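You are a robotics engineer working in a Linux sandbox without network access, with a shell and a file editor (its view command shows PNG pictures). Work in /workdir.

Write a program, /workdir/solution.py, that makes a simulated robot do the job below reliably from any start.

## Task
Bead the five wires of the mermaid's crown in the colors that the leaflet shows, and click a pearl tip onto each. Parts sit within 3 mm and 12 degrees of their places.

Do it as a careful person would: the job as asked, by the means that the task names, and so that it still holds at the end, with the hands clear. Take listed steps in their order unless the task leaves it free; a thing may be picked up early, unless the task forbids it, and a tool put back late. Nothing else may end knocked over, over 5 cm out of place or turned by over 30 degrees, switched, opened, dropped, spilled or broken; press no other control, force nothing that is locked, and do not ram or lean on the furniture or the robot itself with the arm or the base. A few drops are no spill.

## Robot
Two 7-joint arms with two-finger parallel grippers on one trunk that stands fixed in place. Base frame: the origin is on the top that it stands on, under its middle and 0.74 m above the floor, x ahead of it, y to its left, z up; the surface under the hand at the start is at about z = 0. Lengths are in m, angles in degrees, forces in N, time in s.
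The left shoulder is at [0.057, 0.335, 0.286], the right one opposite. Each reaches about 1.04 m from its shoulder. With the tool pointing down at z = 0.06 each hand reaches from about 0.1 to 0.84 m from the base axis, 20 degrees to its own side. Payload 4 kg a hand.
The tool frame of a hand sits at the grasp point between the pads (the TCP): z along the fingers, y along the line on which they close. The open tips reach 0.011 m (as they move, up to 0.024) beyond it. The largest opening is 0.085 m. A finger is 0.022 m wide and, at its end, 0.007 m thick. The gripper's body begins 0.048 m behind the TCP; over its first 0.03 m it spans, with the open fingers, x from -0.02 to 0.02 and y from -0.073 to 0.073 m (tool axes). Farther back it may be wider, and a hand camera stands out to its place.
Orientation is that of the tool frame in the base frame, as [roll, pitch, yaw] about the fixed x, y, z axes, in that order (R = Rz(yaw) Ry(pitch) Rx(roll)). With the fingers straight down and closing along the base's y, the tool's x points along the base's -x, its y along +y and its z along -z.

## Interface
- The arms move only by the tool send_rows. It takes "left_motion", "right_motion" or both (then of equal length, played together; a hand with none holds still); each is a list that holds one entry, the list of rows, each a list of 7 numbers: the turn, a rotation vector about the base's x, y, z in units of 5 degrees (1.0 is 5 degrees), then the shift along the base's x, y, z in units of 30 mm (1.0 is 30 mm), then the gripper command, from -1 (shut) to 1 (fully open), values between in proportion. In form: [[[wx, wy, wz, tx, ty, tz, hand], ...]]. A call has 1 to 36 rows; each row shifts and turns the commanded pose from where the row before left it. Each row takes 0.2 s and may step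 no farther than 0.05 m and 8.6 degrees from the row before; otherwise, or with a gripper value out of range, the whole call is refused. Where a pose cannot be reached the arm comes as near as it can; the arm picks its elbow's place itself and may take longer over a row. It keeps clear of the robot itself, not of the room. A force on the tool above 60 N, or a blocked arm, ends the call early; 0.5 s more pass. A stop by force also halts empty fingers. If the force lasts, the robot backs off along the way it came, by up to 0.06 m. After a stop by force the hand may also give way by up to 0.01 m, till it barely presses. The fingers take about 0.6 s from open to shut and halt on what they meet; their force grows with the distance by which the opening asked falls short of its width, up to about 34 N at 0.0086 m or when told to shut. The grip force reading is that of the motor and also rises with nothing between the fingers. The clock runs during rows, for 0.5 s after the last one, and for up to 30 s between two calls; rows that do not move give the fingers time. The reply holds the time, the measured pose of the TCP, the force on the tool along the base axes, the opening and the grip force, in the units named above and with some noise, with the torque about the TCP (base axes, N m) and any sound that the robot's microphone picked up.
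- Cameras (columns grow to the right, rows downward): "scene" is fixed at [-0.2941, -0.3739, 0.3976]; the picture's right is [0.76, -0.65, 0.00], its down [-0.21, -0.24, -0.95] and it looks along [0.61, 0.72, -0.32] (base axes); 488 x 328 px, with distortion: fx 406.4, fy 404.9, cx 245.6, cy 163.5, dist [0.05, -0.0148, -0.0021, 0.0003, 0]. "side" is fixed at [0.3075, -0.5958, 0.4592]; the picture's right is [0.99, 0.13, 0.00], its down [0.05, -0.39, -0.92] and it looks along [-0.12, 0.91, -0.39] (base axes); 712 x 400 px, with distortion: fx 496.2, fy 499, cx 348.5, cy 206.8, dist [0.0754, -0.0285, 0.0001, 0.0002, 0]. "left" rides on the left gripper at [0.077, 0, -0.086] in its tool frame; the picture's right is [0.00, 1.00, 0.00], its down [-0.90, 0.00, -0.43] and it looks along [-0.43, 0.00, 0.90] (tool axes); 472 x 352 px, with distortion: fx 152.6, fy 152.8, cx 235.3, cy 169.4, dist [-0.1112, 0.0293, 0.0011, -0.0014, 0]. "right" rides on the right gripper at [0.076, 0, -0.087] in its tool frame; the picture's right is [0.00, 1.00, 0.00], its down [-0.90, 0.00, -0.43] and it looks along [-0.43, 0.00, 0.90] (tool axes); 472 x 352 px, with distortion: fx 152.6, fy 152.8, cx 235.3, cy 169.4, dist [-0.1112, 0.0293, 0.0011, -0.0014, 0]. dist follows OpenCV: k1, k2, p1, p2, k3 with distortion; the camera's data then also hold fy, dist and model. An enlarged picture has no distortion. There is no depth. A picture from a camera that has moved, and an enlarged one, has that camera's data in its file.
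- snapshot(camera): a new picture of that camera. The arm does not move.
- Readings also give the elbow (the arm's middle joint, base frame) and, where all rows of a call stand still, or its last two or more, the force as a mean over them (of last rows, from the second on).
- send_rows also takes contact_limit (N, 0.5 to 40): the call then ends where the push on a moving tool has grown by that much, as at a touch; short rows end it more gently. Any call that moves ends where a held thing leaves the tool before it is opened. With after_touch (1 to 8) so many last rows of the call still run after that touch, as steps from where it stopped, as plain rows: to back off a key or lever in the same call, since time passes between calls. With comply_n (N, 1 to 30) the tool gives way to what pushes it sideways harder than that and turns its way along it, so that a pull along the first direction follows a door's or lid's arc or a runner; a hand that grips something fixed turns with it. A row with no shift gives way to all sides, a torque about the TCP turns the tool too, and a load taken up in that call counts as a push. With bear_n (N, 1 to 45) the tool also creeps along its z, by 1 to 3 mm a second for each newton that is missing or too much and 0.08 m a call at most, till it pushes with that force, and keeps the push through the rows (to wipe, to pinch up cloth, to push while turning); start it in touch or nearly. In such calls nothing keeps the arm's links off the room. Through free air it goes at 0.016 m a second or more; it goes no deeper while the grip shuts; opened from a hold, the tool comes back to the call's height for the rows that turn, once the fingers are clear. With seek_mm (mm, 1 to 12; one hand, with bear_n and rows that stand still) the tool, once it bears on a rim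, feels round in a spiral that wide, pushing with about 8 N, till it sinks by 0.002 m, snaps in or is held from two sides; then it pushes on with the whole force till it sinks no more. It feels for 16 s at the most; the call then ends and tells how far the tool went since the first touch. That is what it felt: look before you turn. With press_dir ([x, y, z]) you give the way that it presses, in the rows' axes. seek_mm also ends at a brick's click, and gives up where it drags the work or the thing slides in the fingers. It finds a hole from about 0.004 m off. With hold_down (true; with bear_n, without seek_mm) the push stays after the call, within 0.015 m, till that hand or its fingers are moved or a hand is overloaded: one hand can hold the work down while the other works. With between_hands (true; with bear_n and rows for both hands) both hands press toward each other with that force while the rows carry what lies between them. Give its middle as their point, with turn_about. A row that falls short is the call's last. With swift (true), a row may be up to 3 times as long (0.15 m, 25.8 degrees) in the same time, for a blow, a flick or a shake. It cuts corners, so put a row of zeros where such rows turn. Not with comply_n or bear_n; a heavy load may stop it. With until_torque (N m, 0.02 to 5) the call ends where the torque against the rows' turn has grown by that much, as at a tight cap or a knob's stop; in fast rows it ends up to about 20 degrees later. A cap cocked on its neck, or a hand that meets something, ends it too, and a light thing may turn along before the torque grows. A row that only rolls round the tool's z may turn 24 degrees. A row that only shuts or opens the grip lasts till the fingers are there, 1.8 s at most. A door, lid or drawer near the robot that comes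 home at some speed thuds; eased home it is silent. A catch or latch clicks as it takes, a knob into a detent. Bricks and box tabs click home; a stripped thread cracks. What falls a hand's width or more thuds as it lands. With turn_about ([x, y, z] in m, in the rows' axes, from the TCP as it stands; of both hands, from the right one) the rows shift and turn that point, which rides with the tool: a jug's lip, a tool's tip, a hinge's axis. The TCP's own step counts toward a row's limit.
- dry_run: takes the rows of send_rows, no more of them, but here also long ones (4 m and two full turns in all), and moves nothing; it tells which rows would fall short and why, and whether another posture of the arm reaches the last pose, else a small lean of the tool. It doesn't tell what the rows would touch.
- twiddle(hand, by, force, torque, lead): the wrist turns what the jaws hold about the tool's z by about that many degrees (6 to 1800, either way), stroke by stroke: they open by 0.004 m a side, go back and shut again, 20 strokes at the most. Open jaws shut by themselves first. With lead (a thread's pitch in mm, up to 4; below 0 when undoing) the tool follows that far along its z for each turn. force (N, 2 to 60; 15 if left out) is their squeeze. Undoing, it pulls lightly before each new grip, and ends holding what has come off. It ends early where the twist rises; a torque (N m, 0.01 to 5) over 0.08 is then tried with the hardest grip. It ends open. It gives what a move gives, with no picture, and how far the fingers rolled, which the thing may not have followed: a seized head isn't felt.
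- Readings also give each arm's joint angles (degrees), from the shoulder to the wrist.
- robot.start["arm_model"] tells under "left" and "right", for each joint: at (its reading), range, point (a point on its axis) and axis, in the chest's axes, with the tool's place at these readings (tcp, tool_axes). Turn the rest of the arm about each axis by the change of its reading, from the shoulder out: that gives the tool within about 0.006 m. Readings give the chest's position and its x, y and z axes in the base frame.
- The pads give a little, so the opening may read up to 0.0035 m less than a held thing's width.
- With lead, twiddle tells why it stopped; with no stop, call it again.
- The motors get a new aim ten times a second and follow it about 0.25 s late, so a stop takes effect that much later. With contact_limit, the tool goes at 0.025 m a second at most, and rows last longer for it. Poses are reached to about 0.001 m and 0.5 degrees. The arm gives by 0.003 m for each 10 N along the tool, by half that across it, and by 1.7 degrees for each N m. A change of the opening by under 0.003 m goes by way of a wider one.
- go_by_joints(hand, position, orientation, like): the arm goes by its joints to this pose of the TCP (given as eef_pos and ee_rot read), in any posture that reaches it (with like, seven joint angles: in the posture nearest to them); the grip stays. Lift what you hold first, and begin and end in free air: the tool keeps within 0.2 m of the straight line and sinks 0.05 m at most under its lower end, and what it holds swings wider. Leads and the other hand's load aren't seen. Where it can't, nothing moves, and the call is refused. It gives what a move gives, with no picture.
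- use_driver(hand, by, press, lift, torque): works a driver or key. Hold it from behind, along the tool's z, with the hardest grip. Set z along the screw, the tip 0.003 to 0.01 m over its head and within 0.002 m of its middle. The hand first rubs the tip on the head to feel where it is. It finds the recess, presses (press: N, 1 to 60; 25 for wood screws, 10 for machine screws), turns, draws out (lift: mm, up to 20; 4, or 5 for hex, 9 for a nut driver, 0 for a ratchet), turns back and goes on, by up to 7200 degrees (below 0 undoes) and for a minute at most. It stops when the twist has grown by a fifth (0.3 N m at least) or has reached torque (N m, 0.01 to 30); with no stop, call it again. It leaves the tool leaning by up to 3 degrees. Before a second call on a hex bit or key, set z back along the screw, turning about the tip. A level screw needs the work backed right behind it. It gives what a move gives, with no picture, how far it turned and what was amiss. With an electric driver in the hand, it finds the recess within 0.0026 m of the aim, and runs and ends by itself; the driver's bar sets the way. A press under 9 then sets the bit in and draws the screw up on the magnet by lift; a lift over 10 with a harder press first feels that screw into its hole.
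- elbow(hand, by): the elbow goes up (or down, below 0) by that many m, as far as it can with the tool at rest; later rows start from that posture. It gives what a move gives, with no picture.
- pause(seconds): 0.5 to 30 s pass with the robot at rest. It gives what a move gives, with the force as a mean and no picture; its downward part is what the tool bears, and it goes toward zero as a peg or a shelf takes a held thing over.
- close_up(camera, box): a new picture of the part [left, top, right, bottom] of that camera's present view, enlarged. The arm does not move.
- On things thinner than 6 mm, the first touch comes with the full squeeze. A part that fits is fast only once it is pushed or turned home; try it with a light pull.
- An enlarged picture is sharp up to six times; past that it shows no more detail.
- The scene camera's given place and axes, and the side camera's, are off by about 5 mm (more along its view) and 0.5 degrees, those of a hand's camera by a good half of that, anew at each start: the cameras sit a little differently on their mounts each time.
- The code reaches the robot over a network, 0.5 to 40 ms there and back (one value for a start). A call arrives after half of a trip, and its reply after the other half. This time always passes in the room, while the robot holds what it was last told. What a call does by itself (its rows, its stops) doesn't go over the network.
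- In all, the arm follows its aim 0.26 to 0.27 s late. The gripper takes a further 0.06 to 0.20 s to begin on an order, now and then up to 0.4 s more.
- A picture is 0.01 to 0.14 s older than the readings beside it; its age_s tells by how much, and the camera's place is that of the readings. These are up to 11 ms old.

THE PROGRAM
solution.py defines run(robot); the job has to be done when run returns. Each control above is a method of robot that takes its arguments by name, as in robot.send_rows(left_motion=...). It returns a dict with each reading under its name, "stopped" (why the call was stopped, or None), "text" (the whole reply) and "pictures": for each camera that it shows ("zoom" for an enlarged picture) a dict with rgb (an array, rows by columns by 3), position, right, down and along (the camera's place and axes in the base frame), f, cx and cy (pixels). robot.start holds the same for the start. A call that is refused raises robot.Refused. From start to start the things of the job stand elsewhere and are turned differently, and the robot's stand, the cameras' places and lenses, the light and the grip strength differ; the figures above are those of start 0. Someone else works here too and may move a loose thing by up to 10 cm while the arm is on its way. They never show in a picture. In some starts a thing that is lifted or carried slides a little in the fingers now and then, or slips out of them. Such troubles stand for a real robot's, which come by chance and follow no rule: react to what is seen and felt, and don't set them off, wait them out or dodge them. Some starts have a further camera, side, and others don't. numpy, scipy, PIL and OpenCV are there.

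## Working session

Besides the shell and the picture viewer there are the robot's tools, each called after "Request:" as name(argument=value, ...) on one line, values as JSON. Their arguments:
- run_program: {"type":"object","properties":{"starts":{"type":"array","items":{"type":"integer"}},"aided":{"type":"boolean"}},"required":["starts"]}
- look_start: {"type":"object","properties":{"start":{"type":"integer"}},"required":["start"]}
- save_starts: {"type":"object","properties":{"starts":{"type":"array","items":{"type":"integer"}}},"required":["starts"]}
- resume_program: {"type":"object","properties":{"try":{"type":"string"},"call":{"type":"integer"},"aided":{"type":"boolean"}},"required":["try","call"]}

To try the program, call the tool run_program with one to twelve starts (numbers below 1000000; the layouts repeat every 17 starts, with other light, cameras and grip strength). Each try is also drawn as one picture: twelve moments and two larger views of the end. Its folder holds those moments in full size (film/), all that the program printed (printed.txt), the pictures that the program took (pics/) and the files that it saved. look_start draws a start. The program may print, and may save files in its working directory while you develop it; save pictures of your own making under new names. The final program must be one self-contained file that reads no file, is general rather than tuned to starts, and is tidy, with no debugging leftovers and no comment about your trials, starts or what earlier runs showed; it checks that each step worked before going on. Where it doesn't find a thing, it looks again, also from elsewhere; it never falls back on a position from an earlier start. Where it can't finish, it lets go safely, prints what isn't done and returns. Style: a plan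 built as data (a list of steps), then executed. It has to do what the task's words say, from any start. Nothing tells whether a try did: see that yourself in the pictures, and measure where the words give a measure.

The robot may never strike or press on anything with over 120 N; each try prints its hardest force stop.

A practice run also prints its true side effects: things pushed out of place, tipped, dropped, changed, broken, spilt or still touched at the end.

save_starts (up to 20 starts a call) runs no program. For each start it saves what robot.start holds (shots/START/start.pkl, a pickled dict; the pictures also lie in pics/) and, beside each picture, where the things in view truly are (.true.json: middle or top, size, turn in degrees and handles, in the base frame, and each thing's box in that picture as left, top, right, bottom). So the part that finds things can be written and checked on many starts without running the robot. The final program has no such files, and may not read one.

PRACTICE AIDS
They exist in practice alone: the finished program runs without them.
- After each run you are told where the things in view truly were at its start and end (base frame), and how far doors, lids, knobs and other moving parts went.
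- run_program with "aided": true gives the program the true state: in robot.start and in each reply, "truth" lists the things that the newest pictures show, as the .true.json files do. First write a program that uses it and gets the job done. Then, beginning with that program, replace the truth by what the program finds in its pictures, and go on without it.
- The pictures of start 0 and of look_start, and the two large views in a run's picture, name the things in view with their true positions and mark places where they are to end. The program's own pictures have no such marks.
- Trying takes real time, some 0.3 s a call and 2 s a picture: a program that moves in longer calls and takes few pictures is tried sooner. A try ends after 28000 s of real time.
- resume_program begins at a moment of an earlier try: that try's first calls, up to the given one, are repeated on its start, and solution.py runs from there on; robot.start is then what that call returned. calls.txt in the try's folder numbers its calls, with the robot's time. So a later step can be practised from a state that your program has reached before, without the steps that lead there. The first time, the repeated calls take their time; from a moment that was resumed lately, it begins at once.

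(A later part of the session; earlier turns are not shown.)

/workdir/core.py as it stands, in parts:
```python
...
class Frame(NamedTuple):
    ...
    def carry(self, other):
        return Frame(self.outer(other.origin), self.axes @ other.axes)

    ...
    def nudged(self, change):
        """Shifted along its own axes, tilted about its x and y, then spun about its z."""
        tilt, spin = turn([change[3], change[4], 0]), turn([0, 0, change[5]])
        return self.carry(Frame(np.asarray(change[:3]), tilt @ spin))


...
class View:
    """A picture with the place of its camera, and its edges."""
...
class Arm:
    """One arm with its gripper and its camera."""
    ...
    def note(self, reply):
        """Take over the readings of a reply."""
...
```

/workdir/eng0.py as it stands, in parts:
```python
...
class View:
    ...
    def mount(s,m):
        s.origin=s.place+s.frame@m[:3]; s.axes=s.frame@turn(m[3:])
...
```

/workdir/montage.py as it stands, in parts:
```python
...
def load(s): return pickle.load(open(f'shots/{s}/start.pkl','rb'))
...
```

Request:
run_program(starts=[0,1,3,4,5,6,7,9,11,13,14,15])

```text
start 0: the program ran to its end; ended at 54 s after 63 calls; force stops 0; side effects: none; picture: runs/009_start0/film.png
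truly, at the start (base frame, m): purple bead middle [0.123, 0.171, 0.007], turned -155.0 degrees; teal bead middle [0.179, 0.345, 0.008], turned -61.0 degrees; yellow bead middle [0.385, 0.347, 0.01], turned -146.0 degrees; purple bead middle [0.223, -0.004, 0.012], turned -174.0 degrees; yellow bead middle [0.234, 0.24, 0.005], turned -87.0 degrees; teal bead middle [0.515, 0.497, 0.008], turned 123.0 degrees; yellow bead middle [0.3, 0.31, 0.005], turned 43.0 degrees; pink bead middle [0.192, -0.071, 0.006], turned 51.0 degrees; teal bead middle [0.398, -0.053, 0.013], turned 89.0 degrees; yellow bead middle [0.185, 0.129, 0.005], turned -8.0 degrees; purple bead middle [0.476, 0.448, 0.012], turned 124.0 degrees; purple bead middle [0.448, 0.43, 0.012], turned 74.0 degrees; pearl tip middle [0.482, 0.403, 0.009], turned -170.0 degrees; pearl tip middle [0.21, 0.173, 0.009], turned -125.0 degrees; pearl tip middle [0.355, 0.011, 0.014], turned 128.0 degrees; pearl tip middle [0.203, 0.071, 0.007], turned -74.0 degrees
truly, at the end (base frame, m): purple bead middle [0.123, 0.171, 0.007], turned -155.0 degrees; teal bead middle [0.179, 0.345, 0.008], turned -61.0 degrees; yellow bead middle [0.385, 0.347, 0.01], turned -146.0 degrees; purple bead middle [0.223, -0.004, 0.012], turned -174.0 degrees; yellow bead middle [0.234, 0.24, 0.005], turned -87.0 degrees; teal bead middle [0.515, 0.497, 0.008], turned 123.0 degrees; yellow bead middle [0.3, 0.31, 0.005], turned 43.0 degrees; pink bead middle [0.192, -0.071, 0.006], turned 51.0 degrees; teal bead middle [0.398, -0.053, 0.013], turned 89.0 degrees; yellow bead middle [0.185, 0.129, 0.005], turned -8.0 degrees; purple bead middle [0.476, 0.448, 0.012], turned 124.0 degrees; purple bead middle [0.448, 0.43,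 0.012], turned 74.0 degrees; pearl tip middle [0.482, 0.403, 0.009], turned -170.0 degrees; pearl tip middle [0.21, 0.173, 0.009], turned -125.0 degrees; pearl tip middle [0.355, 0.011, 0.014], turned 128.0 degrees; pearl tip middle [0.203, 0.071, 0.007], turned -74.0 degrees
  return _methods._mean(a, axis=axis, dtype=dtype,
  ret = ret.dtype.type(ret / rcount)
CRASH       ~~~~~~~~~~~~~^^^^^
  File "solution.py", line 315, in measure_crown
    return fit(views, crown_outline, frame, leeway, (6, 5, 4, 3, 2, 2), shifts)
  File "solution.py", line 225, in fit
    clear = np.concatenate([mark[4] for mark in marks])
ValueError: need at least one array to concatenate

start 1: the program ran to its end; ended at 50 s after 61 calls; force stops 1, the hardest at 60 N; side effects: none; picture: runs/009_start1/film.png
truly, at the start (base frame, m): purple bead middle [0.391, -0.032, 0.012], turned 116.0 degrees; teal bead middle [0.361, 0.5, 0.008], turned -7.0 degrees; yellow bead middle [0.284, -0.071, 0.005], turned -103.0 degrees; purple bead middle [0.178, -0.051, 0.007], turned -81.0 degrees; yellow bead middle [0.196, 0.341, 0.005], turned 178.0 degrees; teal bead middle [0.479, 0.529, 0.008], turned -144.0 degrees; yellow bead middle [0.373, 0.324, 0.008], turned 154.0 degrees; pink bead middle [0.262, 0.012, 0.011], turned -56.0 degrees; teal bead middle [0.164, 0.198, 0.008], turned 175.0 degrees; yellow bead middle [0.116, 0.17, 0.005], turned -34.0 degrees; purple bead middle [0.427, 0.399, 0.012], turned -28.0 degrees; purple bead middle [0.21, 0.286, 0.007], turned -142.0 degrees; pearl tip middle [0.344, 0.571, 0.009], turned -17.0 degrees; pearl tip middle [0.403, 0.497, 0.009], turned -49.0 degrees; pearl tip middle [0.286, 0.329, 0.009], turned -55.0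 degrees; pearl tip middle [0.143, 0.121, 0.009], turned -165.0 degrees
truly, at the end (base frame, m): purple bead middle [0.391, -0.032, 0.012], turned 116.0 degrees; teal bead middle [0.361, 0.5, 0.008], turned -7.0 degrees; yellow bead middle [0.284, -0.071, 0.005], turned -103.0 degrees; purple bead middle [0.178, -0.051, 0.007], turned -81.0 degrees; yellow bead middle [0.196, 0.341, 0.005], turned 178.0 degrees; teal bead middle [0.479, 0.529, 0.008], turned -144.0 degrees; yellow bead middle [0.373, 0.324, 0.008], turned 154.0 degrees; pink bead middle [0.262, 0.012, 0.011], turned -56.0 degrees; teal bead middle [0.164, 0.198, 0.008], turned 175.0 degrees; yellow bead middle [0.116, 0.17, 0.005], turned -34.0 degrees; purple bead middle [0.427, 0.399, 0.012], turned -28.0 degrees; purple bead middle [0.21, 0.286, 0.007], turned -142.0 degrees; pearl tip middle [0.344, 0.571, 0.009], turned -17.0 degrees; pearl tip middle [0.403, 0.497, 0.009], turned -49.0 degrees; pearl tip middle [0.286, 0.329, 0.009], turned -55.0 degrees; pearl tip middle [0.143, 0.121, 0.009], turned -165.0 degrees
  return _methods._mean(a, axis=axis, dtype=dtype,
  ret = ret.dtype.type(ret / rcount)
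CRASH       ~~~~~~~~~~~~~^^^^^
  File "solution.py", line 315, in measure_crown
    return fit(views, crown_outline, frame, leeway, (6, 5, 4, 3, 2, 2), shifts)
  File "solution.py", line 225, in fit
    clear = np.concatenate([mark[4] for mark in marks])
ValueError: need at least one array to concatenate

start 3: the program ran to its end; ended at 53 s after 64 calls; force stops 0; side effects: none; picture: runs/009_start3/film.png
truly, at the start (base frame, m): purple bead middle [0.123, 0.029, 0.007], turned -140.0 degrees; teal bead middle [0.237, 0.302, 0.008], turned -67.0 degrees; yellow bead middle [0.216, 0.221, 0.005], turned -156.0 degrees; purple bead middle [0.49, -0.12, 0.007], turned 135.0 degrees; yellow bead middle [0.296, 0.403, 0.007], turned -136.0 degrees; teal bead middle [0.187, 0.127, 0.008], turned 87.0 degrees; yellow bead middle [0.186, 0.048, 0.005], turned -95.0 degrees; pink bead middle [0.429, -0.13, 0.006], turned -37.0 degrees; teal bead middle [0.27, 0.358, 0.008], turned -23.0 degrees; yellow bead middle [0.306, 0.239, 0.005], turned -37.0 degrees; purple bead middle [0.436, 0.354, 0.012], turned 89.0 degrees; purple bead middle [0.481, 0.522, 0.007], turned -125.0 degrees; pearl tip middle [0.417, 0.444, 0.014], turned 128.0 degrees; pearl tip middle [0.326, 0.314, 0.014], turned 81.0 degrees; pearl tip middle [0.554, 0.432, 0.009], turned 36.0 degrees; pearl tip middle [0.143, -0.002, 0.009], turned -131.0 degrees
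truly, at the end (base frame, m): purple bead middle [0.123, 0.029, 0.007], turned -140.0 degrees; teal bead middle [0.237, 0.302, 0.008], turned -67.0 degrees; yellow bead middle [0.216, 0.221, 0.005], turned -156.0 degrees; purple bead middle [0.49, -0.12, 0.007], turned 135.0 degrees; yellow bead middle [0.296, 0.403, 0.007], turned -136.0 degrees; teal bead middle [0.187, 0.127, 0.008], turned 87.0 degrees; yellow bead middle [0.186, 0.048, 0.005], turned -95.0 degrees; pink bead middle [0.429, -0.13, 0.006], turned -37.0 degrees; teal bead middle [0.27, 0.358, 0.008], turned -23.0 degrees; yellow bead middle [0.306, 0.239, 0.005], turned -37.0 degrees; purple bead middle [0.436, 0.354, 0.012], turned 89.0 degrees; purple bead middle [0.481, 0.522, 0.007], turned -125.0 degrees; pearl tip middle [0.417, 0.444, 0.014], turned 128.0 degrees; pearl tip middle [0.326, 0.314, 0.014], turned 81.0 degrees; pearl tip middle [0.554, 0.432, 0.009], turned 36.0 degrees; pearl tip middle [0.143, -0.002, 0.009], turned -131.0 degrees
  return _methods._mean(a, axis=axis, dtype=dtype,
  ret = ret.dtype.type(ret / rcount)
CRASH       ~~~~~~~~~~~~~^^^^^
  File "solution.py", line 315, in measure_crown
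    return fit(views, crown_outline, frame, leeway, (6, 5, 4, 3, 2, 2), shifts)
  File "solution.py", line 225, in fit
    clear = np.concatenate([mark[4] for mark in marks])
ValueError: need at least one array to concatenate

start 4: the program ran to its end; ended at 59 s after 70 calls; force stops 0; side effects: none; picture: runs/009_start4/film.png
truly, at the start (base frame, m): purple bead middle [0.2, -0.155, 0.007], turned -53.0 degrees; teal bead middle [0.458, 0.249, 0.008], turned -137.0 degrees; yellow bead middle [0.369, -0.38, 0.005], turned -69.0 degrees; purple bead middle [0.035, -0.199, 0.007], turned 28.0 degrees; yellow bead middle [0.136, 0.072, 0.005], turned -65.0 degrees; teal bead middle [0.253, 0.013, 0.008], turned 95.0 degrees; yellow bead middle [0.182, -0.071, 0.005], turned 40.0 degrees; pink bead middle [0.178, -0.006, 0.006], turned 28.0 degrees; teal bead middle [0.151, -0.109, 0.008], turned 154.0 degrees; yellow bead middle [0.097, -0.114, 0.005], turned 129.0 degrees; purple bead middle [0.45, 0.175, 0.012], turned 134.0 degrees; purple bead middle [0.242, 0.21, 0.007], turned -146.0 degrees; pearl tip middle [0.49, 0.223, 0.009], turned -94.0 degrees; pearl tip middle [0.211, 0.263, 0.009], turned 46.0 degrees; pearl tip middle [0.335, 0.229, 0.009], turned 28.0 degrees; pearl tip middle [0.137, -0.156, 0.009], turned 90.0 degrees
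truly, at the end (base frame, m): purple bead middle [0.2, -0.155, 0.007], turned -53.0 degrees; teal bead middle [0.458, 0.249, 0.008], turned -137.0 degrees; yellow bead middle [0.369, -0.38, 0.005], turned -69.0 degrees; purple bead middle [0.035, -0.199, 0.007], turned 28.0 degrees; yellow bead middle [0.136, 0.072, 0.005], turned -65.0 degrees; teal bead middle [0.253, 0.013, 0.008], turned 95.0 degrees; yellow bead middle [0.182, -0.071, 0.005], turned 40.0 degrees; pink bead middle [0.178, -0.006, 0.006], turned 28.0 degrees; teal bead middle [0.151, -0.109, 0.008], turned 154.0 degrees; yellow bead middle [0.097, -0.114, 0.005], turned 129.0 degrees; purple bead middle [0.45, 0.175, 0.012], turned 134.0 degrees; purple bead middle [0.242, 0.21, 0.007], turned -146.0 degrees; pearl tip middle [0.49, 0.223, 0.009], turned -94.0 degrees; pearl tip middle [0.211, 0.263, 0.009], turned 46.0 degrees; pearl tip middle [0.335, 0.229, 0.009], turned 28.0 degrees; pearl tip middle [0.137, -0.156, 0.009], turned 90.0 degrees
  return _methods._mean(a, axis=axis, dtype=dtype,
  ret = ret.dtype.type(ret / rcount)
CRASH       ~~~~~~~~~~~~~^^^^^
  File "solution.py", line 315, in measure_crown
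    return fit(views, crown_outline, frame, leeway, (6, 5, 4, 3, 2, 2), shifts)
  File "solution.py", line 225, in fit
    clear = np.concatenate([mark[4] for mark in marks])
ValueError: need at least one array to concatenate

start 5: the program ran to its end; ended at 59 s after 70 calls; force stops 0; side effects: none; picture: runs/009_start5/film.png
truly, at the start (base frame, m): purple bead middle [0.361, -0.287, 0.012], turned 173.0 degrees; teal bead middle [0.38, 0.055, 0.013], turned -84.0 degrees; yellow bead middle [0.131, -0.2, 0.005], turned 103.0 degrees; purple bead middle [0.112, -0.133, 0.007], turned -21.0 degrees; yellow bead middle [0.176, 0.176, 0.005], turned 95.0 degrees; teal bead middle [0.336, 0.266, 0.008], turned 23.0 degrees; yellow bead middle [0.162, -0.053, 0.005], turned 154.0 degrees; pink bead middle [0.243, 0.017, 0.006], turned 52.0 degrees; teal bead middle [0.174, 0.025, 0.008], turned -150.0 degrees; yellow bead middle [0.312, -0.381, 0.005], turned 84.0 degrees; purple bead middle [0.236, 0.22, 0.007], turned 48.0 degrees; purple bead middle [0.209, 0.041, 0.007], turned 98.0 degrees; pearl tip middle [0.34, 0.163, 0.014], turned 52.0 degrees; pearl tip middle [0.447, 0.178, 0.014], turned -106.0 degrees; pearl tip middle [0.166, 0.093, 0.009], turned -29.0 degrees; pearl tip middle [0.206, -0.13, 0.009], turned -77.0 degrees
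truly, at the end (base frame, m): purple bead middle [0.361, -0.287, 0.012], turned 173.0 degrees; teal bead middle [0.38, 0.055, 0.013], turned -84.0 degrees; yellow bead middle [0.131, -0.2, 0.005], turned 103.0 degrees; purple bead middle [0.112, -0.133, 0.007], turned -21.0 degrees; yellow bead middle [0.176, 0.176, 0.005], turned 95.0 degrees; teal bead middle [0.336, 0.266, 0.008], turned 23.0 degrees; yellow bead middle [0.162, -0.053, 0.005], turned 154.0 degrees; pink bead middle [0.243, 0.017, 0.006], turned 52.0 degrees; teal bead middle [0.174, 0.025, 0.008], turned -150.0 degrees; yellow bead middle [0.312, -0.381, 0.005], turned 84.0 degrees; purple bead middle [0.236, 0.22, 0.007], turned 48.0 degrees; purple bead middle [0.209, 0.041, 0.007], turned 98.0 degrees; pearl tip middle [0.34, 0.163, 0.014], turned 52.0 degrees; pearl tip middle [0.447, 0.178, 0.014], turned -106.0 degrees; pearl tip middle [0.166, 0.093, 0.009], turned -29.0 degrees; pearl tip middle [0.206, -0.13, 0.009], turned -77.0 degrees
  return _methods._mean(a, axis=axis, dtype=dtype,
  ret = ret.dtype.type(ret / rcount)
CRASH       ~~~~~~~~~~~~~^^^^^
  File "solution.py", line 315, in measure_crown
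    return fit(views, crown_outline, frame, leeway, (6, 5, 4, 3, 2, 2), shifts)
  File "solution.py", line 225, in fit
    clear = np.concatenate([mark[4] for mark in marks])
ValueError: need at least one array to concatenate

start 6: the program ran to its end; ended at 52 s after 63 calls; force stops 0; side effects: none; picture: runs/009_start6/film.png
truly, at the start (base frame, m): purple bead middle [0.158, -0.057, 0.007], turned -90.0 degrees; teal bead middle [0.414, 0.397, 0.013], turned -117.0 degrees; yellow bead middle [0.23, 0.202, 0.005], turned 52.0 degrees; purple bead middle [0.14, 0.105, 0.007], turned -104.0 degrees; yellow bead middle [0.106, 0.499, 0.005], turned 68.0 degrees; teal bead middle [0.469, 0.415, 0.013], turned 125.0 degrees; yellow bead middle [0.191, 0.162, 0.005], turned -16.0 degrees; pink bead middle [0.161, 0.317, 0.006], turned -3.0 degrees; teal bead middle [0.385, -0.107, 0.008], turned -85.0 degrees; yellow bead middle [0.114, -0.032, 0.005], turned -141.0 degrees; purple bead middle [0.212, 0.318, 0.007], turned 92.0 degrees; purple bead middle [0.243, 0.289, 0.007], turned 53.0 degrees; pearl tip middle [0.1, 0.201, 0.009], turned 95.0 degrees; pearl tip middle [0.207, 0.511, 0.009], turned 153.0 degrees; pearl tip middle [0.424, 0.554, 0.009], turned 78.0 degrees; pearl tip middle [0.381, -0.06, 0.014], turned -77.0 degrees
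truly, at the end (base frame, m): purple bead middle [0.158, -0.057, 0.007], turned -90.0 degrees; teal bead middle [0.414, 0.397, 0.013], turned -117.0 degrees; yellow bead middle [0.23, 0.202, 0.005], turned 52.0 degrees; purple bead middle [0.14, 0.105, 0.007], turned -104.0 degrees; yellow bead middle [0.106, 0.499, 0.005], turned 68.0 degrees; teal bead middle [0.469, 0.415, 0.013], turned 125.0 degrees; yellow bead middle [0.191, 0.162, 0.005], turned -16.0 degrees; pink bead middle [0.161, 0.317, 0.006], turned -3.0 degrees; teal bead middle [0.385, -0.107, 0.008], turned -85.0 degrees; yellow bead middle [0.114, -0.032, 0.005], turned -141.0 degrees; purple bead middle [0.212, 0.318, 0.007], turned 92.0 degrees; purple bead middle [0.243, 0.289, 0.007], turned 53.0 degrees; pearl tip middle [0.1, 0.201, 0.009], turned 95.0 degrees; pearl tip middle [0.207, 0.511, 0.009], turned 153.0 degrees; pearl tip middle [0.424, 0.554, 0.009], turned 78.0 degrees; pearl tip middle [0.381, -0.06, 0.014], turned -77.0 degrees
  return _methods._mean(a, axis=axis, dtype=dtype,
  ret = ret.dtype.type(ret / rcount)
CRASH       ~~~~~~~~~~~~~^^^^^
  File "solution.py", line 315, in measure_crown
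    return fit(views, crown_outline, frame, leeway, (6, 5, 4, 3, 2, 2), shifts)
  File "solution.py", line 225, in fit
    clear = np.concatenate([mark[4] for mark in marks])
ValueError: need at least one array to concatenate

start 7: the program ran to its end; ended at 57 s after 70 calls; force stops 0; side effects: none; picture: runs/009_start7/film.png
truly, at the start (base frame, m): purple bead middle [0.253, -0.358, 0.007], turned 146.0 degrees; teal bead middle [0.215, 0.053, 0.008], turned 149.0 degrees; yellow bead middle [0.188, 0.005, 0.005], turned 48.0 degrees; purple bead middle [0.148, -0.015, 0.007], turned 84.0 degrees; yellow bead middle [0.524, 0.214, 0.005], turned 128.0 degrees; teal bead middle [0.305, 0.035, 0.008], turned 162.0 degrees; yellow bead middle [0.178, -0.048, 0.005], turned -20.0 degrees; pink bead middle [0.137, -0.348, 0.006], turned 155.0 degrees; teal bead middle [0.13, -0.06, 0.008], turned -4.0 degrees; yellow bead middle [0.319, -0.299, 0.01], turned -164.0 degrees; purple bead middle [0.129, 0.16, 0.007], turned 179.0 degrees; purple bead middle [0.122, -0.14, 0.007], turned 95.0 degrees; pearl tip middle [0.102, 0.044, 0.009], turned 126.0 degrees; pearl tip middle [0.242, 0.017, 0.009], turned -30.0 degrees; pearl tip middle [0.362, 0.034, 0.007], turned 173.0 degrees; pearl tip middle [0.443, -0.326, 0.009], turned 143.0 degrees
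truly, at the end (base frame, m): purple bead middle [0.253, -0.358, 0.007], turned 146.0 degrees; teal bead middle [0.215, 0.053, 0.008], turned 149.0 degrees; yellow bead middle [0.188, 0.005, 0.005], turned 48.0 degrees; purple bead middle [0.148, -0.015, 0.007], turned 84.0 degrees; yellow bead middle [0.524, 0.214, 0.005], turned 128.0 degrees; teal bead middle [0.305, 0.035, 0.008], turned 162.0 degrees; yellow bead middle [0.178, -0.048, 0.005], turned -20.0 degrees; pink bead middle [0.137, -0.348, 0.006], turned 155.0 degrees; teal bead middle [0.13, -0.06, 0.008], turned -4.0 degrees; yellow bead middle [0.319, -0.299, 0.01], turned -164.0 degrees; purple bead middle [0.129, 0.16, 0.007], turned 179.0 degrees; purple bead middle [0.122, -0.14, 0.007], turned 95.0 degrees; pearl tip middle [0.102, 0.044, 0.009], turned 126.0 degrees; pearl tip middle [0.242, 0.017, 0.009], turned -30.0 degrees; pearl tip middle [0.362, 0.034, 0.007], turned 173.0 degrees; pearl tip middle [0.443, -0.326, 0.009], turned 143.0 degrees
  return _methods._mean(a, axis=axis, dtype=dtype,
  ret = ret.dtype.type(ret / rcount)
CRASH       ~~~~~~~~~~~~~^^^^^
  File "solution.py", line 315, in measure_crown
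    return fit(views, crown_outline, frame, leeway, (6, 5, 4, 3, 2, 2), shifts)
  File "solution.py", line 225, in fit
    clear = np.concatenate([mark[4] for mark in marks])
ValueError: need at least one array to concatenate

start 9: the program ran to its end; ended at 55 s after 65 calls; force stops 0; side effects: none; picture: runs/009_start9/film.png
truly, at the start (base frame, m): purple bead middle [0.373, -0.05, 0.012], turned 178.0 degrees; teal bead middle [0.163, 0.23, 0.008], turned -161.0 degrees; yellow bead middle [0.222, 0.275, 0.005], turned 28.0 degrees; purple bead middle [0.138, -0.073, 0.007], turned -29.0 degrees; yellow bead middle [0.221, 0.49, 0.005], turned 95.0 degrees; teal bead middle [0.152, 0.173, 0.008], turned 42.0 degrees; yellow bead middle [0.272, -0.048, 0.008], turned -61.0 degrees; pink bead middle [0.419, -0.029, 0.007], turned -102.0 degrees; teal bead middle [0.262, 0.126, 0.008], turned -176.0 degrees; yellow bead middle [0.204, 0.016, 0.008], turned 11.0 degrees; purple bead middle [0.55, 0.494, 0.007], turned 90.0 degrees; purple bead middle [0.378, 0.303, 0.007], turned -63.0 degrees; pearl tip middle [0.269, 0.554, 0.009], turned 172.0 degrees; pearl tip middle [0.146, 0.496, 0.009], turned 147.0 degrees; pearl tip middle [0.113, 0.402, 0.009], turned 145.0 degrees; pearl tip middle [0.112, 0.113, 0.009], turned -128.0 degrees
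truly, at the end (base frame, m): purple bead middle [0.373, -0.05, 0.012], turned 178.0 degrees; teal bead middle [0.163, 0.23, 0.008], turned -161.0 degrees; yellow bead middle [0.222, 0.275, 0.005], turned 28.0 degrees; purple bead middle [0.138, -0.073, 0.007], turned -29.0 degrees; yellow bead middle [0.221, 0.49, 0.005], turned 95.0 degrees; teal bead middle [0.152, 0.173, 0.008], turned 42.0 degrees; yellow bead middle [0.272, -0.048, 0.008], turned -61.0 degrees; pink bead middle [0.419, -0.029, 0.007], turned -102.0 degrees; teal bead middle [0.262, 0.126, 0.008], turned -176.0 degrees; yellow bead middle [0.204, 0.016, 0.008], turned 11.0 degrees; purple bead middle [0.55, 0.494, 0.007], turned 90.0 degrees; purple bead middle [0.378, 0.303, 0.007], turned -63.0 degrees; pearl tip middle [0.269, 0.554, 0.009], turned 172.0 degrees; pearl tip middle [0.146, 0.496, 0.009], turned 147.0 degrees; pearl tip middle [0.113, 0.402, 0.009], turned 145.0 degrees; pearl tip middle [0.112, 0.113, 0.009], turned -128.0 degrees
  return _methods._mean(a, axis=axis, dtype=dtype,
  ret = ret.dtype.type(ret / rcount)
CRASH       ~~~~~~~~~~~~~^^^^^
  File "solution.py", line 315, in measure_crown
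    return fit(views, crown_outline, frame, leeway, (6, 5, 4, 3, 2, 2), shifts)
  File "solution.py", line 225, in fit
    clear = np.concatenate([mark[4] for mark in marks])
ValueError: need at least one array to concatenate

start 11: the program ran to its end; ended at 18 s after 30 calls; force stops 0; side effects: none; picture: runs/009_start11/film.png
truly, at the start (base frame, m): purple bead middle [0.288, 0.05, 0.012], turned 135.0 degrees; teal bead middle [0.426, 0.564, 0.008], turned 149.0 degrees; yellow bead middle [0.07, 0.076, 0.005], turned 46.0 degrees; purple bead middle [0.179, -0.069, 0.007], turned -94.0 degrees; yellow bead middle [0.301, 0.573, 0.005], turned -76.0 degrees; teal bead middle [0.29, 0.378, 0.013], turned -61.0 degrees; yellow bead middle [0.127, 0.156, 0.005], turned -13.0 degrees; pink bead middle [0.219, 0.165, 0.006], turned 117.0 degrees; teal bead middle [0.48, -0.085, 0.008], turned -75.0 degrees; yellow bead middle [0.215, 0.264, 0.005], turned -77.0 degrees; purple bead middle [0.201, 0.468, 0.007], turned -89.0 degrees; purple bead middle [0.242, 0.293, 0.007], turned -120.0 degrees; pearl tip middle [0.192, 0.295, 0.009], turned 43.0 degrees; pearl tip middle [0.388, 0.423, 0.014], turned -108.0 degrees; pearl tip middle [0.44, 0.403, 0.014], turned -43.0 degrees; pearl tip middle [0.361, 0.038, 0.014], turned -32.0 degrees
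truly, at the end (base frame, m): purple bead middle [0.288, 0.05, 0.012], turned 135.0 degrees; teal bead middle [0.426, 0.564, 0.008], turned 149.0 degrees; yellow bead middle [0.07, 0.076, 0.005], turned 46.0 degrees; purple bead middle [0.179, -0.069, 0.007], turned -94.0 degrees; yellow bead middle [0.301, 0.573, 0.005], turned -76.0 degrees; teal bead middle [0.29, 0.378, 0.013], turned -61.0 degrees; yellow bead middle [0.127, 0.156, 0.005], turned -13.0 degrees; pink bead middle [0.219, 0.165, 0.006], turned 117.0 degrees; teal bead middle [0.48, -0.085, 0.008], turned -75.0 degrees; yellow bead middle [0.215, 0.264, 0.005], turned -77.0 degrees; purple bead middle [0.201, 0.468, 0.007], turned -89.0 degrees; purple bead middle [0.242, 0.293, 0.007], turned -120.0 degrees; pearl tip middle [0.192, 0.295, 0.009], turned 43.0 degrees; pearl tip middle [0.388, 0.423, 0.014], turned -108.0 degrees; pearl tip middle [0.44, 0.403, 0.014], turned -43.0 degrees; pearl tip middle [0.361, 0.038, 0.014], turned -32.0 degrees
  return _methods._mean(a, axis=axis, dtype=dtype,
  ret = ret.dtype.type(ret / rcount)
CRASH       ~~~~~~~~~~~~~^^^^^
  File "solution.py", line 315, in measure_crown
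    return fit(views, crown_outline, frame, leeway, (6, 5, 4, 3, 2, 2), shifts)
  File "solution.py", line 225, in fit
    clear = np.concatenate([mark[4] for mark in marks])
ValueError: need at least one array to concatenate

start 13: the program ran to its end; ended at 1 s after 7 calls; force stops 0; side effects: none; picture: runs/009_start13/film.png
truly, at the start (base frame, m): purple bead middle [0.167, -0.375, 0.007], turned 73.0 degrees; teal bead middle [0.315, 0.256, 0.008], turned 44.0 degrees; yellow bead middle [0.174, -0.296, 0.005], turned 150.0 degrees; purple bead middle [0.358, -0.296, 0.007], turned -89.0 degrees; yellow bead middle [0.514, 0.211, 0.005], turned -132.0 degrees; teal bead middle [0.204, 0.031, 0.008], turned -2.0 degrees; yellow bead middle [0.176, 0.061, 0.005], turned -81.0 degrees; pink bead middle [0.239, 0.057, 0.006], turned 100.0 degrees; teal bead middle [0.304, -0.273, 0.013], turned 169.0 degrees; yellow bead middle [0.316, -0.35, 0.005], turned -42.0 degrees; purple bead middle [0.176, -0.001, 0.007], turned -176.0 degrees; purple bead middle [0.194, 0.271, 0.007], turned -26.0 degrees; pearl tip middle [0.546, 0.197, 0.009], turned 127.0 degrees; pearl tip middle [0.141, -0.016, 0.009], turned -145.0 degrees; pearl tip middle [0.332, 0.082, 0.014], turned 95.0 degrees; pearl tip middle [0.462, -0.358, 0.009], turned 134.0 degrees
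truly, at the end (base frame, m): purple bead middle [0.167, -0.375, 0.007], turned 73.0 degrees; teal bead middle [0.315, 0.256, 0.008], turned 44.0 degrees; yellow bead middle [0.174, -0.296, 0.005], turned 150.0 degrees; purple bead middle [0.358, -0.296, 0.007], turned -89.0 degrees; yellow bead middle [0.514, 0.211, 0.005], turned -132.0 degrees; teal bead middle [0.204, 0.031, 0.008], turned -2.0 degrees; yellow bead middle [0.176, 0.061, 0.005], turned -81.0 degrees; pink bead middle [0.239, 0.057, 0.006], turned 100.0 degrees; teal bead middle [0.304, -0.273, 0.013], turned 169.0 degrees; yellow bead middle [0.316, -0.35, 0.005], turned -42.0 degrees; purple bead middle [0.176, -0.001, 0.007], turned -176.0 degrees; purple bead middle [0.194, 0.271, 0.007], turned -26.0 degrees; pearl tip middle [0.546, 0.197, 0.009], turned 127.0 degrees; pearl tip middle [0.141, -0.016, 0.009], turned -145.0 degrees; pearl tip middle [0.332, 0.082, 0.014], turned 95.0 degrees; pearl tip middle [0.462, -0.358, 0.009], turned 134.0 degrees
  return _methods._mean(a, axis=axis, dtype=dtype,
  ret = ret.dtype.type(ret / rcount)
CRASH       ~~~~~~~~~~~~~^^^^^
  File "solution.py", line 315, in measure_crown
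    return fit(views, crown_outline, frame, leeway, (6, 5, 4, 3, 2, 2), shifts)
  File "solution.py", line 225, in fit
    clear = np.concatenate([mark[4] for mark in marks])
ValueError: need at least one array to concatenate

start 14: the program ran to its end; ended at 59 s after 69 calls; force stops 0; side effects: none; picture: runs/009_start14/film.png
truly, at the start (base frame, m): purple bead middle [0.163, -0.332, 0.007], turned -104.0 degrees; teal bead middle [0.316, 0.159, 0.013], turned -79.0 degrees; yellow bead middle [0.174, -0.11, 0.005], turned 166.0 degrees; purple bead middle [0.275, -0.252, 0.012], turned 107.0 degrees; yellow bead middle [0.219, 0.009, 0.005], turned 106.0 degrees; teal bead middle [0.34, 0.286, 0.008], turned -161.0 degrees; yellow bead middle [0.097, -0.138, 0.005], turned -89.0 degrees; pink bead middle [0.125, -0.013, 0.006], turned -141.0 degrees; teal bead middle [0.26, -0.324, 0.013], turned -13.0 degrees; yellow bead middle [0.16, -0.18, 0.005], turned 56.0 degrees; purple bead middle [0.528, 0.166, 0.007], turned -141.0 degrees; purple bead middle [0.45, 0.218, 0.007], turned 168.0 degrees; pearl tip middle [0.221, 0.246, 0.009], turned 75.0 degrees; pearl tip middle [0.152, 0.178, 0.009], turned -87.0 degrees; pearl tip middle [0.157, 0.012, 0.009], turned 127.0 degrees; pearl tip middle [0.28, 0.037, 0.009], turned -41.0 degrees
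truly, at the end (base frame, m): purple bead middle [0.163, -0.332, 0.007], turned -104.0 degrees; teal bead middle [0.316, 0.159, 0.013], turned -79.0 degrees; yellow bead middle [0.174, -0.11, 0.005], turned 166.0 degrees; purple bead middle [0.275, -0.252, 0.012], turned 107.0 degrees; yellow bead middle [0.219, 0.009, 0.005], turned 106.0 degrees; teal bead middle [0.34, 0.286, 0.008], turned -161.0 degrees; yellow bead middle [0.097, -0.138, 0.005], turned -89.0 degrees; pink bead middle [0.125, -0.013, 0.006], turned -141.0 degrees; teal bead middle [0.26, -0.324, 0.013], turned -13.0 degrees; yellow bead middle [0.16, -0.18, 0.005], turned 56.0 degrees; purple bead middle [0.528, 0.166, 0.007], turned -141.0 degrees; purple bead middle [0.45, 0.218, 0.007], turned 168.0 degrees; pearl tip middle [0.221, 0.246, 0.009], turned 75.0 degrees; pearl tip middle [0.152, 0.178, 0.009], turned -87.0 degrees; pearl tip middle [0.157, 0.012, 0.009], turned 127.0 degrees; pearl tip middle [0.28, 0.037, 0.009], turned -41.0 degrees
  return _methods._mean(a, axis=axis, dtype=dtype,
  ret = ret.dtype.type(ret / rcount)
CRASH       ~~~~~~~~~~~~~^^^^^
  File "solution.py", line 315, in measure_crown
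    return fit(views, crown_outline, frame, leeway, (6, 5, 4, 3, 2, 2), shifts)
  File "solution.py", line 225, in fit
    clear = np.concatenate([mark[4] for mark in marks])
ValueError: need at least one array to concatenate

start 15: the program ran to its end; ended at 56 s after 65 calls; force stops 0; side effects: none; picture: runs/009_start15/film.png
truly, at the start (base frame, m): purple bead middle [0.471, -0.105, 0.007], turned 110.0 degrees; teal bead middle [0.5, 0.501, 0.008], turned -145.0 degrees; yellow bead middle [0.205, 0.268, 0.005], turned 157.0 degrees; purple bead middle [0.161, 0.104, 0.007], turned 40.0 degrees; yellow bead middle [0.233, 0.548, 0.005], turned -38.0 degrees; teal bead middle [0.171, 0.236, 0.008], turned 98.0 degrees; yellow bead middle [0.423, -0.058, 0.005], turned 118.0 degrees; pink bead middle [0.289, 0.283, 0.006], turned 146.0 degrees; teal bead middle [0.315, -0.03, 0.013], turned 122.0 degrees; yellow bead middle [0.066, -0.065, 0.005], turned -163.0 degrees; purple bead middle [0.239, 0.385, 0.007], turned 85.0 degrees; purple bead middle [0.198, 0.476, 0.007], turned -171.0 degrees; pearl tip middle [0.315, 0.541, 0.009], turned -58.0 degrees; pearl tip middle [0.229, 0.327, 0.009], turned 124.0 degrees; pearl tip middle [0.302, 0.373, 0.014], turned -116.0 degrees; pearl tip middle [0.125, 0.18, 0.009], turned -45.0 degrees
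truly, at the end (base frame, m): purple bead middle [0.471, -0.105, 0.007], turned 110.0 degrees; teal bead middle [0.5, 0.501, 0.008], turned -145.0 degrees; yellow bead middle [0.205, 0.268, 0.005], turned 157.0 degrees; purple bead middle [0.161, 0.104, 0.007], turned 40.0 degrees; yellow bead middle [0.233, 0.548, 0.005], turned -38.0 degrees; teal bead middle [0.171, 0.236, 0.008], turned 98.0 degrees; yellow bead middle [0.423, -0.058, 0.005], turned 118.0 degrees; pink bead middle [0.289, 0.283, 0.006], turned 146.0 degrees; teal bead middle [0.315, -0.03, 0.013], turned 122.0 degrees; yellow bead middle [0.066, -0.065, 0.005], turned -163.0 degrees; purple bead middle [0.239, 0.385, 0.007], turned 85.0 degrees; purple bead middle [0.198, 0.476, 0.007], turned -171.0 degrees; pearl tip middle [0.315, 0.541, 0.009], turned -58.0 degrees; pearl tip middle [0.229, 0.327, 0.009], turned 124.0 degrees; pearl tip middle [0.302, 0.373, 0.014], turned -116.0 degrees; pearl tip middle [0.125, 0.18, 0.009], turned -45.0 degrees
  return _methods._mean(a, axis=axis, dtype=dtype,
  ret = ret.dtype.type(ret / rcount)
CRASH       ~~~~~~~~~~~~~^^^^^
  File "solution.py", line 315, in measure_crown
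    return fit(views, crown_outline, frame, leeway, (6, 5, 4, 3, 2, 2), shifts)
  File "solution.py", line 225, in fit
    clear = np.concatenate([mark[4] for mark in marks])
ValueError: need at least one array to concatenate
```

```bash
cd /workdir; sed -n 21,25p /tmp/mon.txt; grep -v '^ ' runs/009_start1/out.txt | cut -c1-190 | head -34; tail -qn1 runs/009_start{0,4}/out.txt; python3 - <<'EOF'
import pickle
def calls(p):
    f=open(p,'rb'); L=[]
    try:
        while 1: L.append(pickle.load(f))
    except EOFError: return L
for s in (0,1,11,13):
    C=calls(f'runs/009_start{s}/calls.pkl'); seen=[]
    for i,(n,k,r) in enumerate(C):
        if n=='dry_run' and 'fall' in r['text'] and len(seen)<2: seen.append(1); print(s,i,r['text'][:420])
    if s in(0,1): print([ (i,[round(x) for x in r[list(k)[0][:-7]+'_joint angles']]) for i,(n,k,r) in enumerate(C) if n=='send_rows'])
EOF
```

```text
18:41:03
Mem:            3987         251        3801          13         112        3735
USER       PID %CPU %MEM    VSZ   RSS TTY      STAT START   TIME COMMAND
dry right [ 0.26 -0.33  0.58  0.    0.  ]
dry left [0.26 0.28 0.58 0.   0.  ]
crown [0.328 0.204 0.025] [0.328 0.204 0.025]
left [0.2   0.394 0.35  0.    0.   ] err 1.005 elbow off [-0.0259  0.0799  0.0005] None 6.8
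left [0.288 0.394 0.35  0.    0.   ] err 0.3606 elbow off [-0.006   0.0323 -0.0039] None 8.9
left [0.478 0.394 0.35  0.    0.   ] err 2.5357 elbow off [ 0.0063 -0.0196  0.0009] None 11.5
left [ 0.378  0.174  0.38   0.    25.   ] err 7.9335 elbow off [-0.002  -0.0032  0.0008] None 14.4
left [  0.328    0.204    0.3    -25.1805   0.    ] err 44.4289 elbow off [-0.0058  0.0091 -0.0023] stopped in row 7 (left hand): the arm was blocked (hand on the other arm); the commanded p
left [  0.4089   0.1659   0.1874 -25.1805   0.    ] err 52.7195 elbow off [-0.0569  0.0313  0.0153] stopped in row 6 (left hand): the force on the tool passed its limit at 60 N (the readings
left [   0.3165    0.1621    0.1873 -105.1805   15.    ] err 35.4182 elbow off [ 0.0612  0.0729 -0.0166] None 22.9
dry left [   0.31      0.1381    0.1286 -105.1805  -10.    ]
dry left [  0.4012   0.1695   0.1155 -25.1805 -20.    ]
unreach left [  0.3296   0.2032   0.1541 -25.1805  30.    ]
left [ 0.359   0.2478  0.1393 54.8195  0.    ] err 36.3419 elbow off [-0.0039  0.0134 -0.0004] None 28.4
left [ 0.3494  0.2342  0.2097 54.8195 20.    ] err 0.7335 elbow off [-0.0025  0.0027 -0.0011] None 30.8
fit [326.1251 215.4998  39.6351] 171.4162 0.9072 [-2.5327 -1.0149  1.1161  0.3739  0.524  -0.3023] 2.195
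left [  0.328    0.204    0.3    -25.1805   0.    ] err 1.1832 elbow off [0.0014 0.0047 0.0008] None 36.6
dry left [0.26 0.28 0.58 0.   0.  ]
right [0.2   0.014 0.35  0.    0.   ] err 46.5026 elbow off [-0.0169 -0.045   0.001 ] None 42.6
right [0.288 0.014 0.35  0.    0.   ] err 0.9274 elbow off [-0.0276  0.0215 -0.0011] None 44.8
right [0.478 0.014 0.35  0.    0.   ] err 1.5362 elbow off [-0.0301  0.0433 -0.0097] None 47.3
right [ 0.378 -0.196  0.38   0.    25.   ] err 2.7313 elbow off [ 0.0389 -0.0441 -0.0032] None 50.1
dry right [ 0.328   0.204   0.3    63.3492  0.    ]
dry right [ 0.3678  0.2831  0.1881 63.3492  0.    ]
dry right [  0.3687   0.1917   0.1876 -16.6508  15.    ]
dry right [  0.393    0.1845   0.1291 -16.6508 -10.    ]
unreach right [  0.3642   0.276    0.1161  63.3492 -20.    ]
dry right [ 0.3286  0.205   0.1542 63.3492 30.    ]
dry right [2.854000e-01 2.358000e-01 1.397000e-01 1.433492e+02 0.000000e+00]
dry right [  0.2992   0.2256   0.21   143.3492  20.    ]
Traceback (most recent call last):
ValueError: need at least one array to concatenate
END calls 61 sim 50.1 wall 107.0915 cpu 5.3206 MB 142
END calls 63 sim 53.7 wall 111.1526 cpu 6.2466 MB 148
END calls 70 sim 58.7 wall 106.3507 cpu 6.6169 MB 157
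0 1 right hand would fall short: row 18, 19, 20 (row 18: joint 6 at its end (1 is at the shoulder); short by 0.018 m and 7.0 degrees; no clear posture reaches the last pose from here; it does with the tool turned by [11.0, -11.0, 0.0] degrees about the base axes)
0 2 left hand would fall short: row 20, 21, 22 (row 20: joint 6 at its end (1 is at the shoulder); short by 0.014 m and 5.0 degrees; no clear posture reaches the last pose from here; it does with the tool turned by [11.0, -11.0, 0.0] degrees about the base axes)
[(6, [-24, -22, 3, 115, 1, 87, 27]), (10, [-22, -10, -2, 107, 0, 83, 19]), (14, [-15, 16, -5, 80, 1, 84, 9]), (18, [8, -10, -23, 106, 10, 62, -34]), (23, [8, -1, -14, 109, 0, 71, 1]), (25, [11, 19, -16, 108, 7, 54, -7]), (28, [-21, 12, -42, 124, -9, 46, 89]), (31, [28, 21, -20, 122, 21, 45, 40]), (35, [26, 15, 16, 127, -7, 39, -62]), (38, [64, 7, 32, 125, 21, 52, -104]), (41, [54, -2, 31, 110, 1, 72, -1]), (44, [84, 9, 19, 89, -3, 82, -65]), (48, [76, 16, 26, 81, -7, 85, -50]), (52, [53, 35, 28, 52, -16, 96, -31]), (56, [68, -12, 24, 108, 24, 66, -50])]
1 1 right hand would fall short: row 20, 21, 22 (row 20: joint 6 at its end (1 is at the shoulder); short by 0.021 m and 8.0 degrees; no clear posture reaches the last pose from here; it does with the tool turned by [11.0, -11.0, 0.0] degrees about the base axes)
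1 2 left hand would fall short: row 19, 20, 21 (row 19: joint 6 at its end (1 is at the shoulder); short by 0.02 m and 9.0 degrees; no clear posture reaches the last pose from here; it does with the tool turned by [11.0, -11.0, 0.0] degrees about the base axes)
[(6, [3, -24, 15, 116, 6, 88, 10]), (10, [5, -11, 16, 108, 3, 83, 11]), (14, [4, 16, 18, 80, -5, 85, 14]), (18, [32, -9, -6, 106, 17, 64, -45]), (23, [28, -2, 7, 107, -5, 66, 5]), (25, [26, 9, 4, 112, -4, 56, 9]), (27, [-20, 19, -44, 116, -5, 50, 80]), (32, [12, 15, -5, 128, 0, 40, -64]), (35, [44, 7, 6, 123, 24, 53, -108]), (38, [32, 0, 6, 108, 0, 72, 0]), (41, [87, 2, 24, 106, -5, 66, -62]), (45, [80, 14, 31, 84, -7, 84, -49]), (49, [54, 34, 32, 55, -18, 95, -28]), (53, [70, -14, 27, 108, 25, 67, -50])]
11 1 right hand would fall short: row 20, 21, 22 (row 20: joint 6 at its end (1 is at the shoulder); short by 0.016 m and 6.0 degrees; no clear posture reaches the last pose from here; it does with the tool turned by [11.0, -11.0, 0.0] degrees about the base axes)
11 2 left hand would fall short: row 21, 22, 23 (row 21: joint 6 at its end (1 is at the shoulder); short by 0.021 m and 8.0 degrees; no clear posture reaches the last pose from here; it does with the tool turned by [11.0, -11.0, 0.0] degrees about the base axes)
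13 1 right hand would fall short: row 15, 16, 17 (row 15: joint 6 at its end (1 is at the shoulder); short by 0.01 m and 5.0 degrees; no clear posture reaches the last pose from here; it does with the tool turned by [11.0, -11.0, 0.0] degrees about the base axes)
13 2 left hand would fall short: row 17, 18, 19 (row 17: joint 6 at its end (1 is at the shoulder); short by 0.025 m and 10.0 degrees; no clear posture reaches the last pose from here; it does with the tool turned by [11.0, -11.0, 0.0] degrees about the base axes)
```

```bash
cd /workdir
cat > dl.py <<'EOF'
import pickle
from core import *
np.set_printoptions(precision=4,suppress=True,linewidth=170)
def calls(p):
    f=open(p+'/calls.pkl','rb'); L=[]
    try:
        while 1: L.append(pickle.load(f))
    except Exception: return L
class Rb: pass
def views(p,mounts={}):
    C=calls(p); rb=Rb(); rb.start=C[0][2]; A={s:Arm(rb,s) for s in('left','right')}; out=[]
    for s,m in mounts.items(): A[s].mount=A[s].mount.nudged(m)
    for i,(n,k,r) in enumerate(C[1:],1):
        if 'left_eef_pos' in r and n!='dry_run':
            for a in A.values(): a.note(r)
        if n in('close_up','snapshot'):
            a=A[k['camera']]; pic=r['pictures']['zoom' if n=='close_up' else a.side]
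            v=View(pic,a.tool.carry(a.mount)); v.side=a.side; v.call=i; v.zoom=v.focal[0]/a.wide_view.focal[0]; v.pose=a.pose; v.tool=a.tool; v.opening=a.opening; out.append(v)
    return out,A,C
def bgr(v,k=1): return cv2.resize(np.ascontiguousarray(v.rgb[...,::-1]),None,fx=k,fy=k,interpolation=cv2.INTER_CUBIC if k>=1 else cv2.INTER_AREA)
def dots(im,uv,k=1,col=(0,0,255),r=1):
    for u in uv: cv2.circle(im,tuple(np.round((u+.5)*k-.5).astype(int)),r,col,-1)
    return im
def sheet(ims,cols,path='v/a.png'):
    h=max(i.shape[0] for i in ims); w=max(i.shape[1] for i in ims); W=np.zeros((h*((len(ims)+cols-1)//cols),w*cols,3),np.uint8)
    for n,i in enumerate(ims): W[n//cols*h:n//cols*h+i.shape[0],n%cols*w:n%cols*w+i.shape[1]]=i
    cv2.imwrite(path,W)
EOF
grep -h err runs/009_start4/out.txt | cut -c1-110; python3 - <<'EOF'
from dl import *
ims=[]
for s in (0,7):
    V,A,C=views(f'runs/009_start{s}'); print([(v.side[0],round(v.zoom,1)) for v in V])
    ims+=[bgr(v) for v in V if 1.5<v.zoom<4.1 and v.pose.pitch>20 and v.pose.z>0.3]
sheet(ims,3)
EOF
```

```text
left [0.2   0.122 0.35  0.    0.   ] err 0.469 elbow off [ 0.0036  0.0014 -0.0007] None 6.8
left [0.288 0.122 0.35  0.    0.   ] err 1.1533 elbow off [0.0028 0.0037 0.0012] None 9.0
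left [0.478 0.122 0.35  0.    0.   ] err 2.6038 elbow off [-0.009  -0.0138  0.0003] None 11.6
left [ 0.378 -0.098  0.38   0.    25.   ] err 2.8054 elbow off [-0.0169 -0.0058 -0.0009] None 14.3
left [  0.328  -0.068   0.3   -56.045   0.   ] err 2.7019 elbow off [ 0.0123  0.0035 -0.001 ] None 17.6
left [  0.3784  -0.1416   0.1876 -56.045    0.    ] err 1.8356 elbow off [0.008  0.0062 0.0035] None 19.8
left [ 2.97300e-01 -9.84000e-02  1.87400e-01 -1.36045e+02  1.50000e+01] err 1.1005 elbow off [ 0.0751  0.05   
left [ 2.79200e-01 -1.15600e-01  1.28700e-01 -1.36045e+02 -1.00000e+01] err 0.7096 elbow off [ 0.0533  0.0216 
left [  0.3735  -0.1349   0.1157 -56.045  -20.    ] err 1.054 elbow off [ 0.004   0.0031 -0.0006] None 29.5
left [  0.3293  -0.0692   0.1541 -56.045   30.    ] err 1.1482 elbow off [ 0.0097  0.0088 -0.0022] None 32.6
left [ 0.3768 -0.0459  0.1394 23.955   0.    ] err 1.4138 elbow off [-0.054  -0.0515 -0.0131] None 36.2
left [ 0.3613 -0.0525  0.2098 23.955  20.    ] err 1.965 elbow off [-0.0866 -0.0532 -0.0228] None 38.3
left [  0.328  -0.068   0.3   -56.045   0.   ] err 2.7946 elbow off [-0.0194 -0.0143  0.0005] None 45.1
right [ 0.2   -0.258  0.35   0.     0.   ] err 0.4583 elbow off [ 0.1716 -0.1514 -0.032 ] None 51.2
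right [ 0.288 -0.258  0.35   0.     0.   ] err 0.9055 elbow off [ 0.1261 -0.1709 -0.0416] None 53.4
right [ 0.478 -0.258  0.35   0.     0.   ] err 2.4597 elbow off [ 0.0757 -0.1581 -0.0551] None 55.9
right [ 0.378 -0.468  0.38   0.    25.   ] err 2.1 elbow off [-0.0139 -0.3332 -0.1137] None 58.7
[('l', np.float64(1.0)), ('r', np.float64(1.0)), ('l', np.float64(4.3)), ('l', np.float64(4.3)), ('l', np.float64(4.1)), ('l', np.float64(4.2)), ('l', np.float64(4.1)), ('l', np.float64(4.2)), ('l', np.float64(1.8)), ('l', np.float64(3.5)), ('l', np.float64(1.0)), ('l', np.float64(4.5)), ('l', np.float64(4.2)), ('l', np.float64(3.5)), ('l', np.float64(3.5)), ('l', np.float64(4.5)), ('r', np.float64(4.2)), ('r', np.float64(4.3)), ('r', np.float64(4.1)), ('r', np.float64(4.2)), ('r', np.float64(4.1)), ('r', np.float64(4.1)), ('r', np.float64(1.6))]
[('l', np.float64(1.0)), ('r', np.float64(1.0)), ('l', np.float64(4.3)), ('l', np.float64(4.3)), ('l', np.float64(4.1)), ('l', np.float64(4.2)), ('l', np.float64(4.1)), ('l', np.float64(4.2)), ('l', np.float64(1.8)), ('l', np.float64(3.5)), ('l', np.float64(1.0)), ('l', np.float64(4.5)), ('l', np.float64(4.2)), ('l', np.float64(3.5)), ('l', np.float64(3.5)), ('l', np.float64(3.5)), ('l', np.float64(3.5)), ('l', np.float64(4.5)), ('r', np.float64(4.3)), ('r', np.float64(4.3)), ('r', np.float64(4.1)), ('r', np.float64(4.2)), ('r', np.float64(4.1)), ('r', np.float64(4.2)), ('r', np.float64(1.6))]
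```

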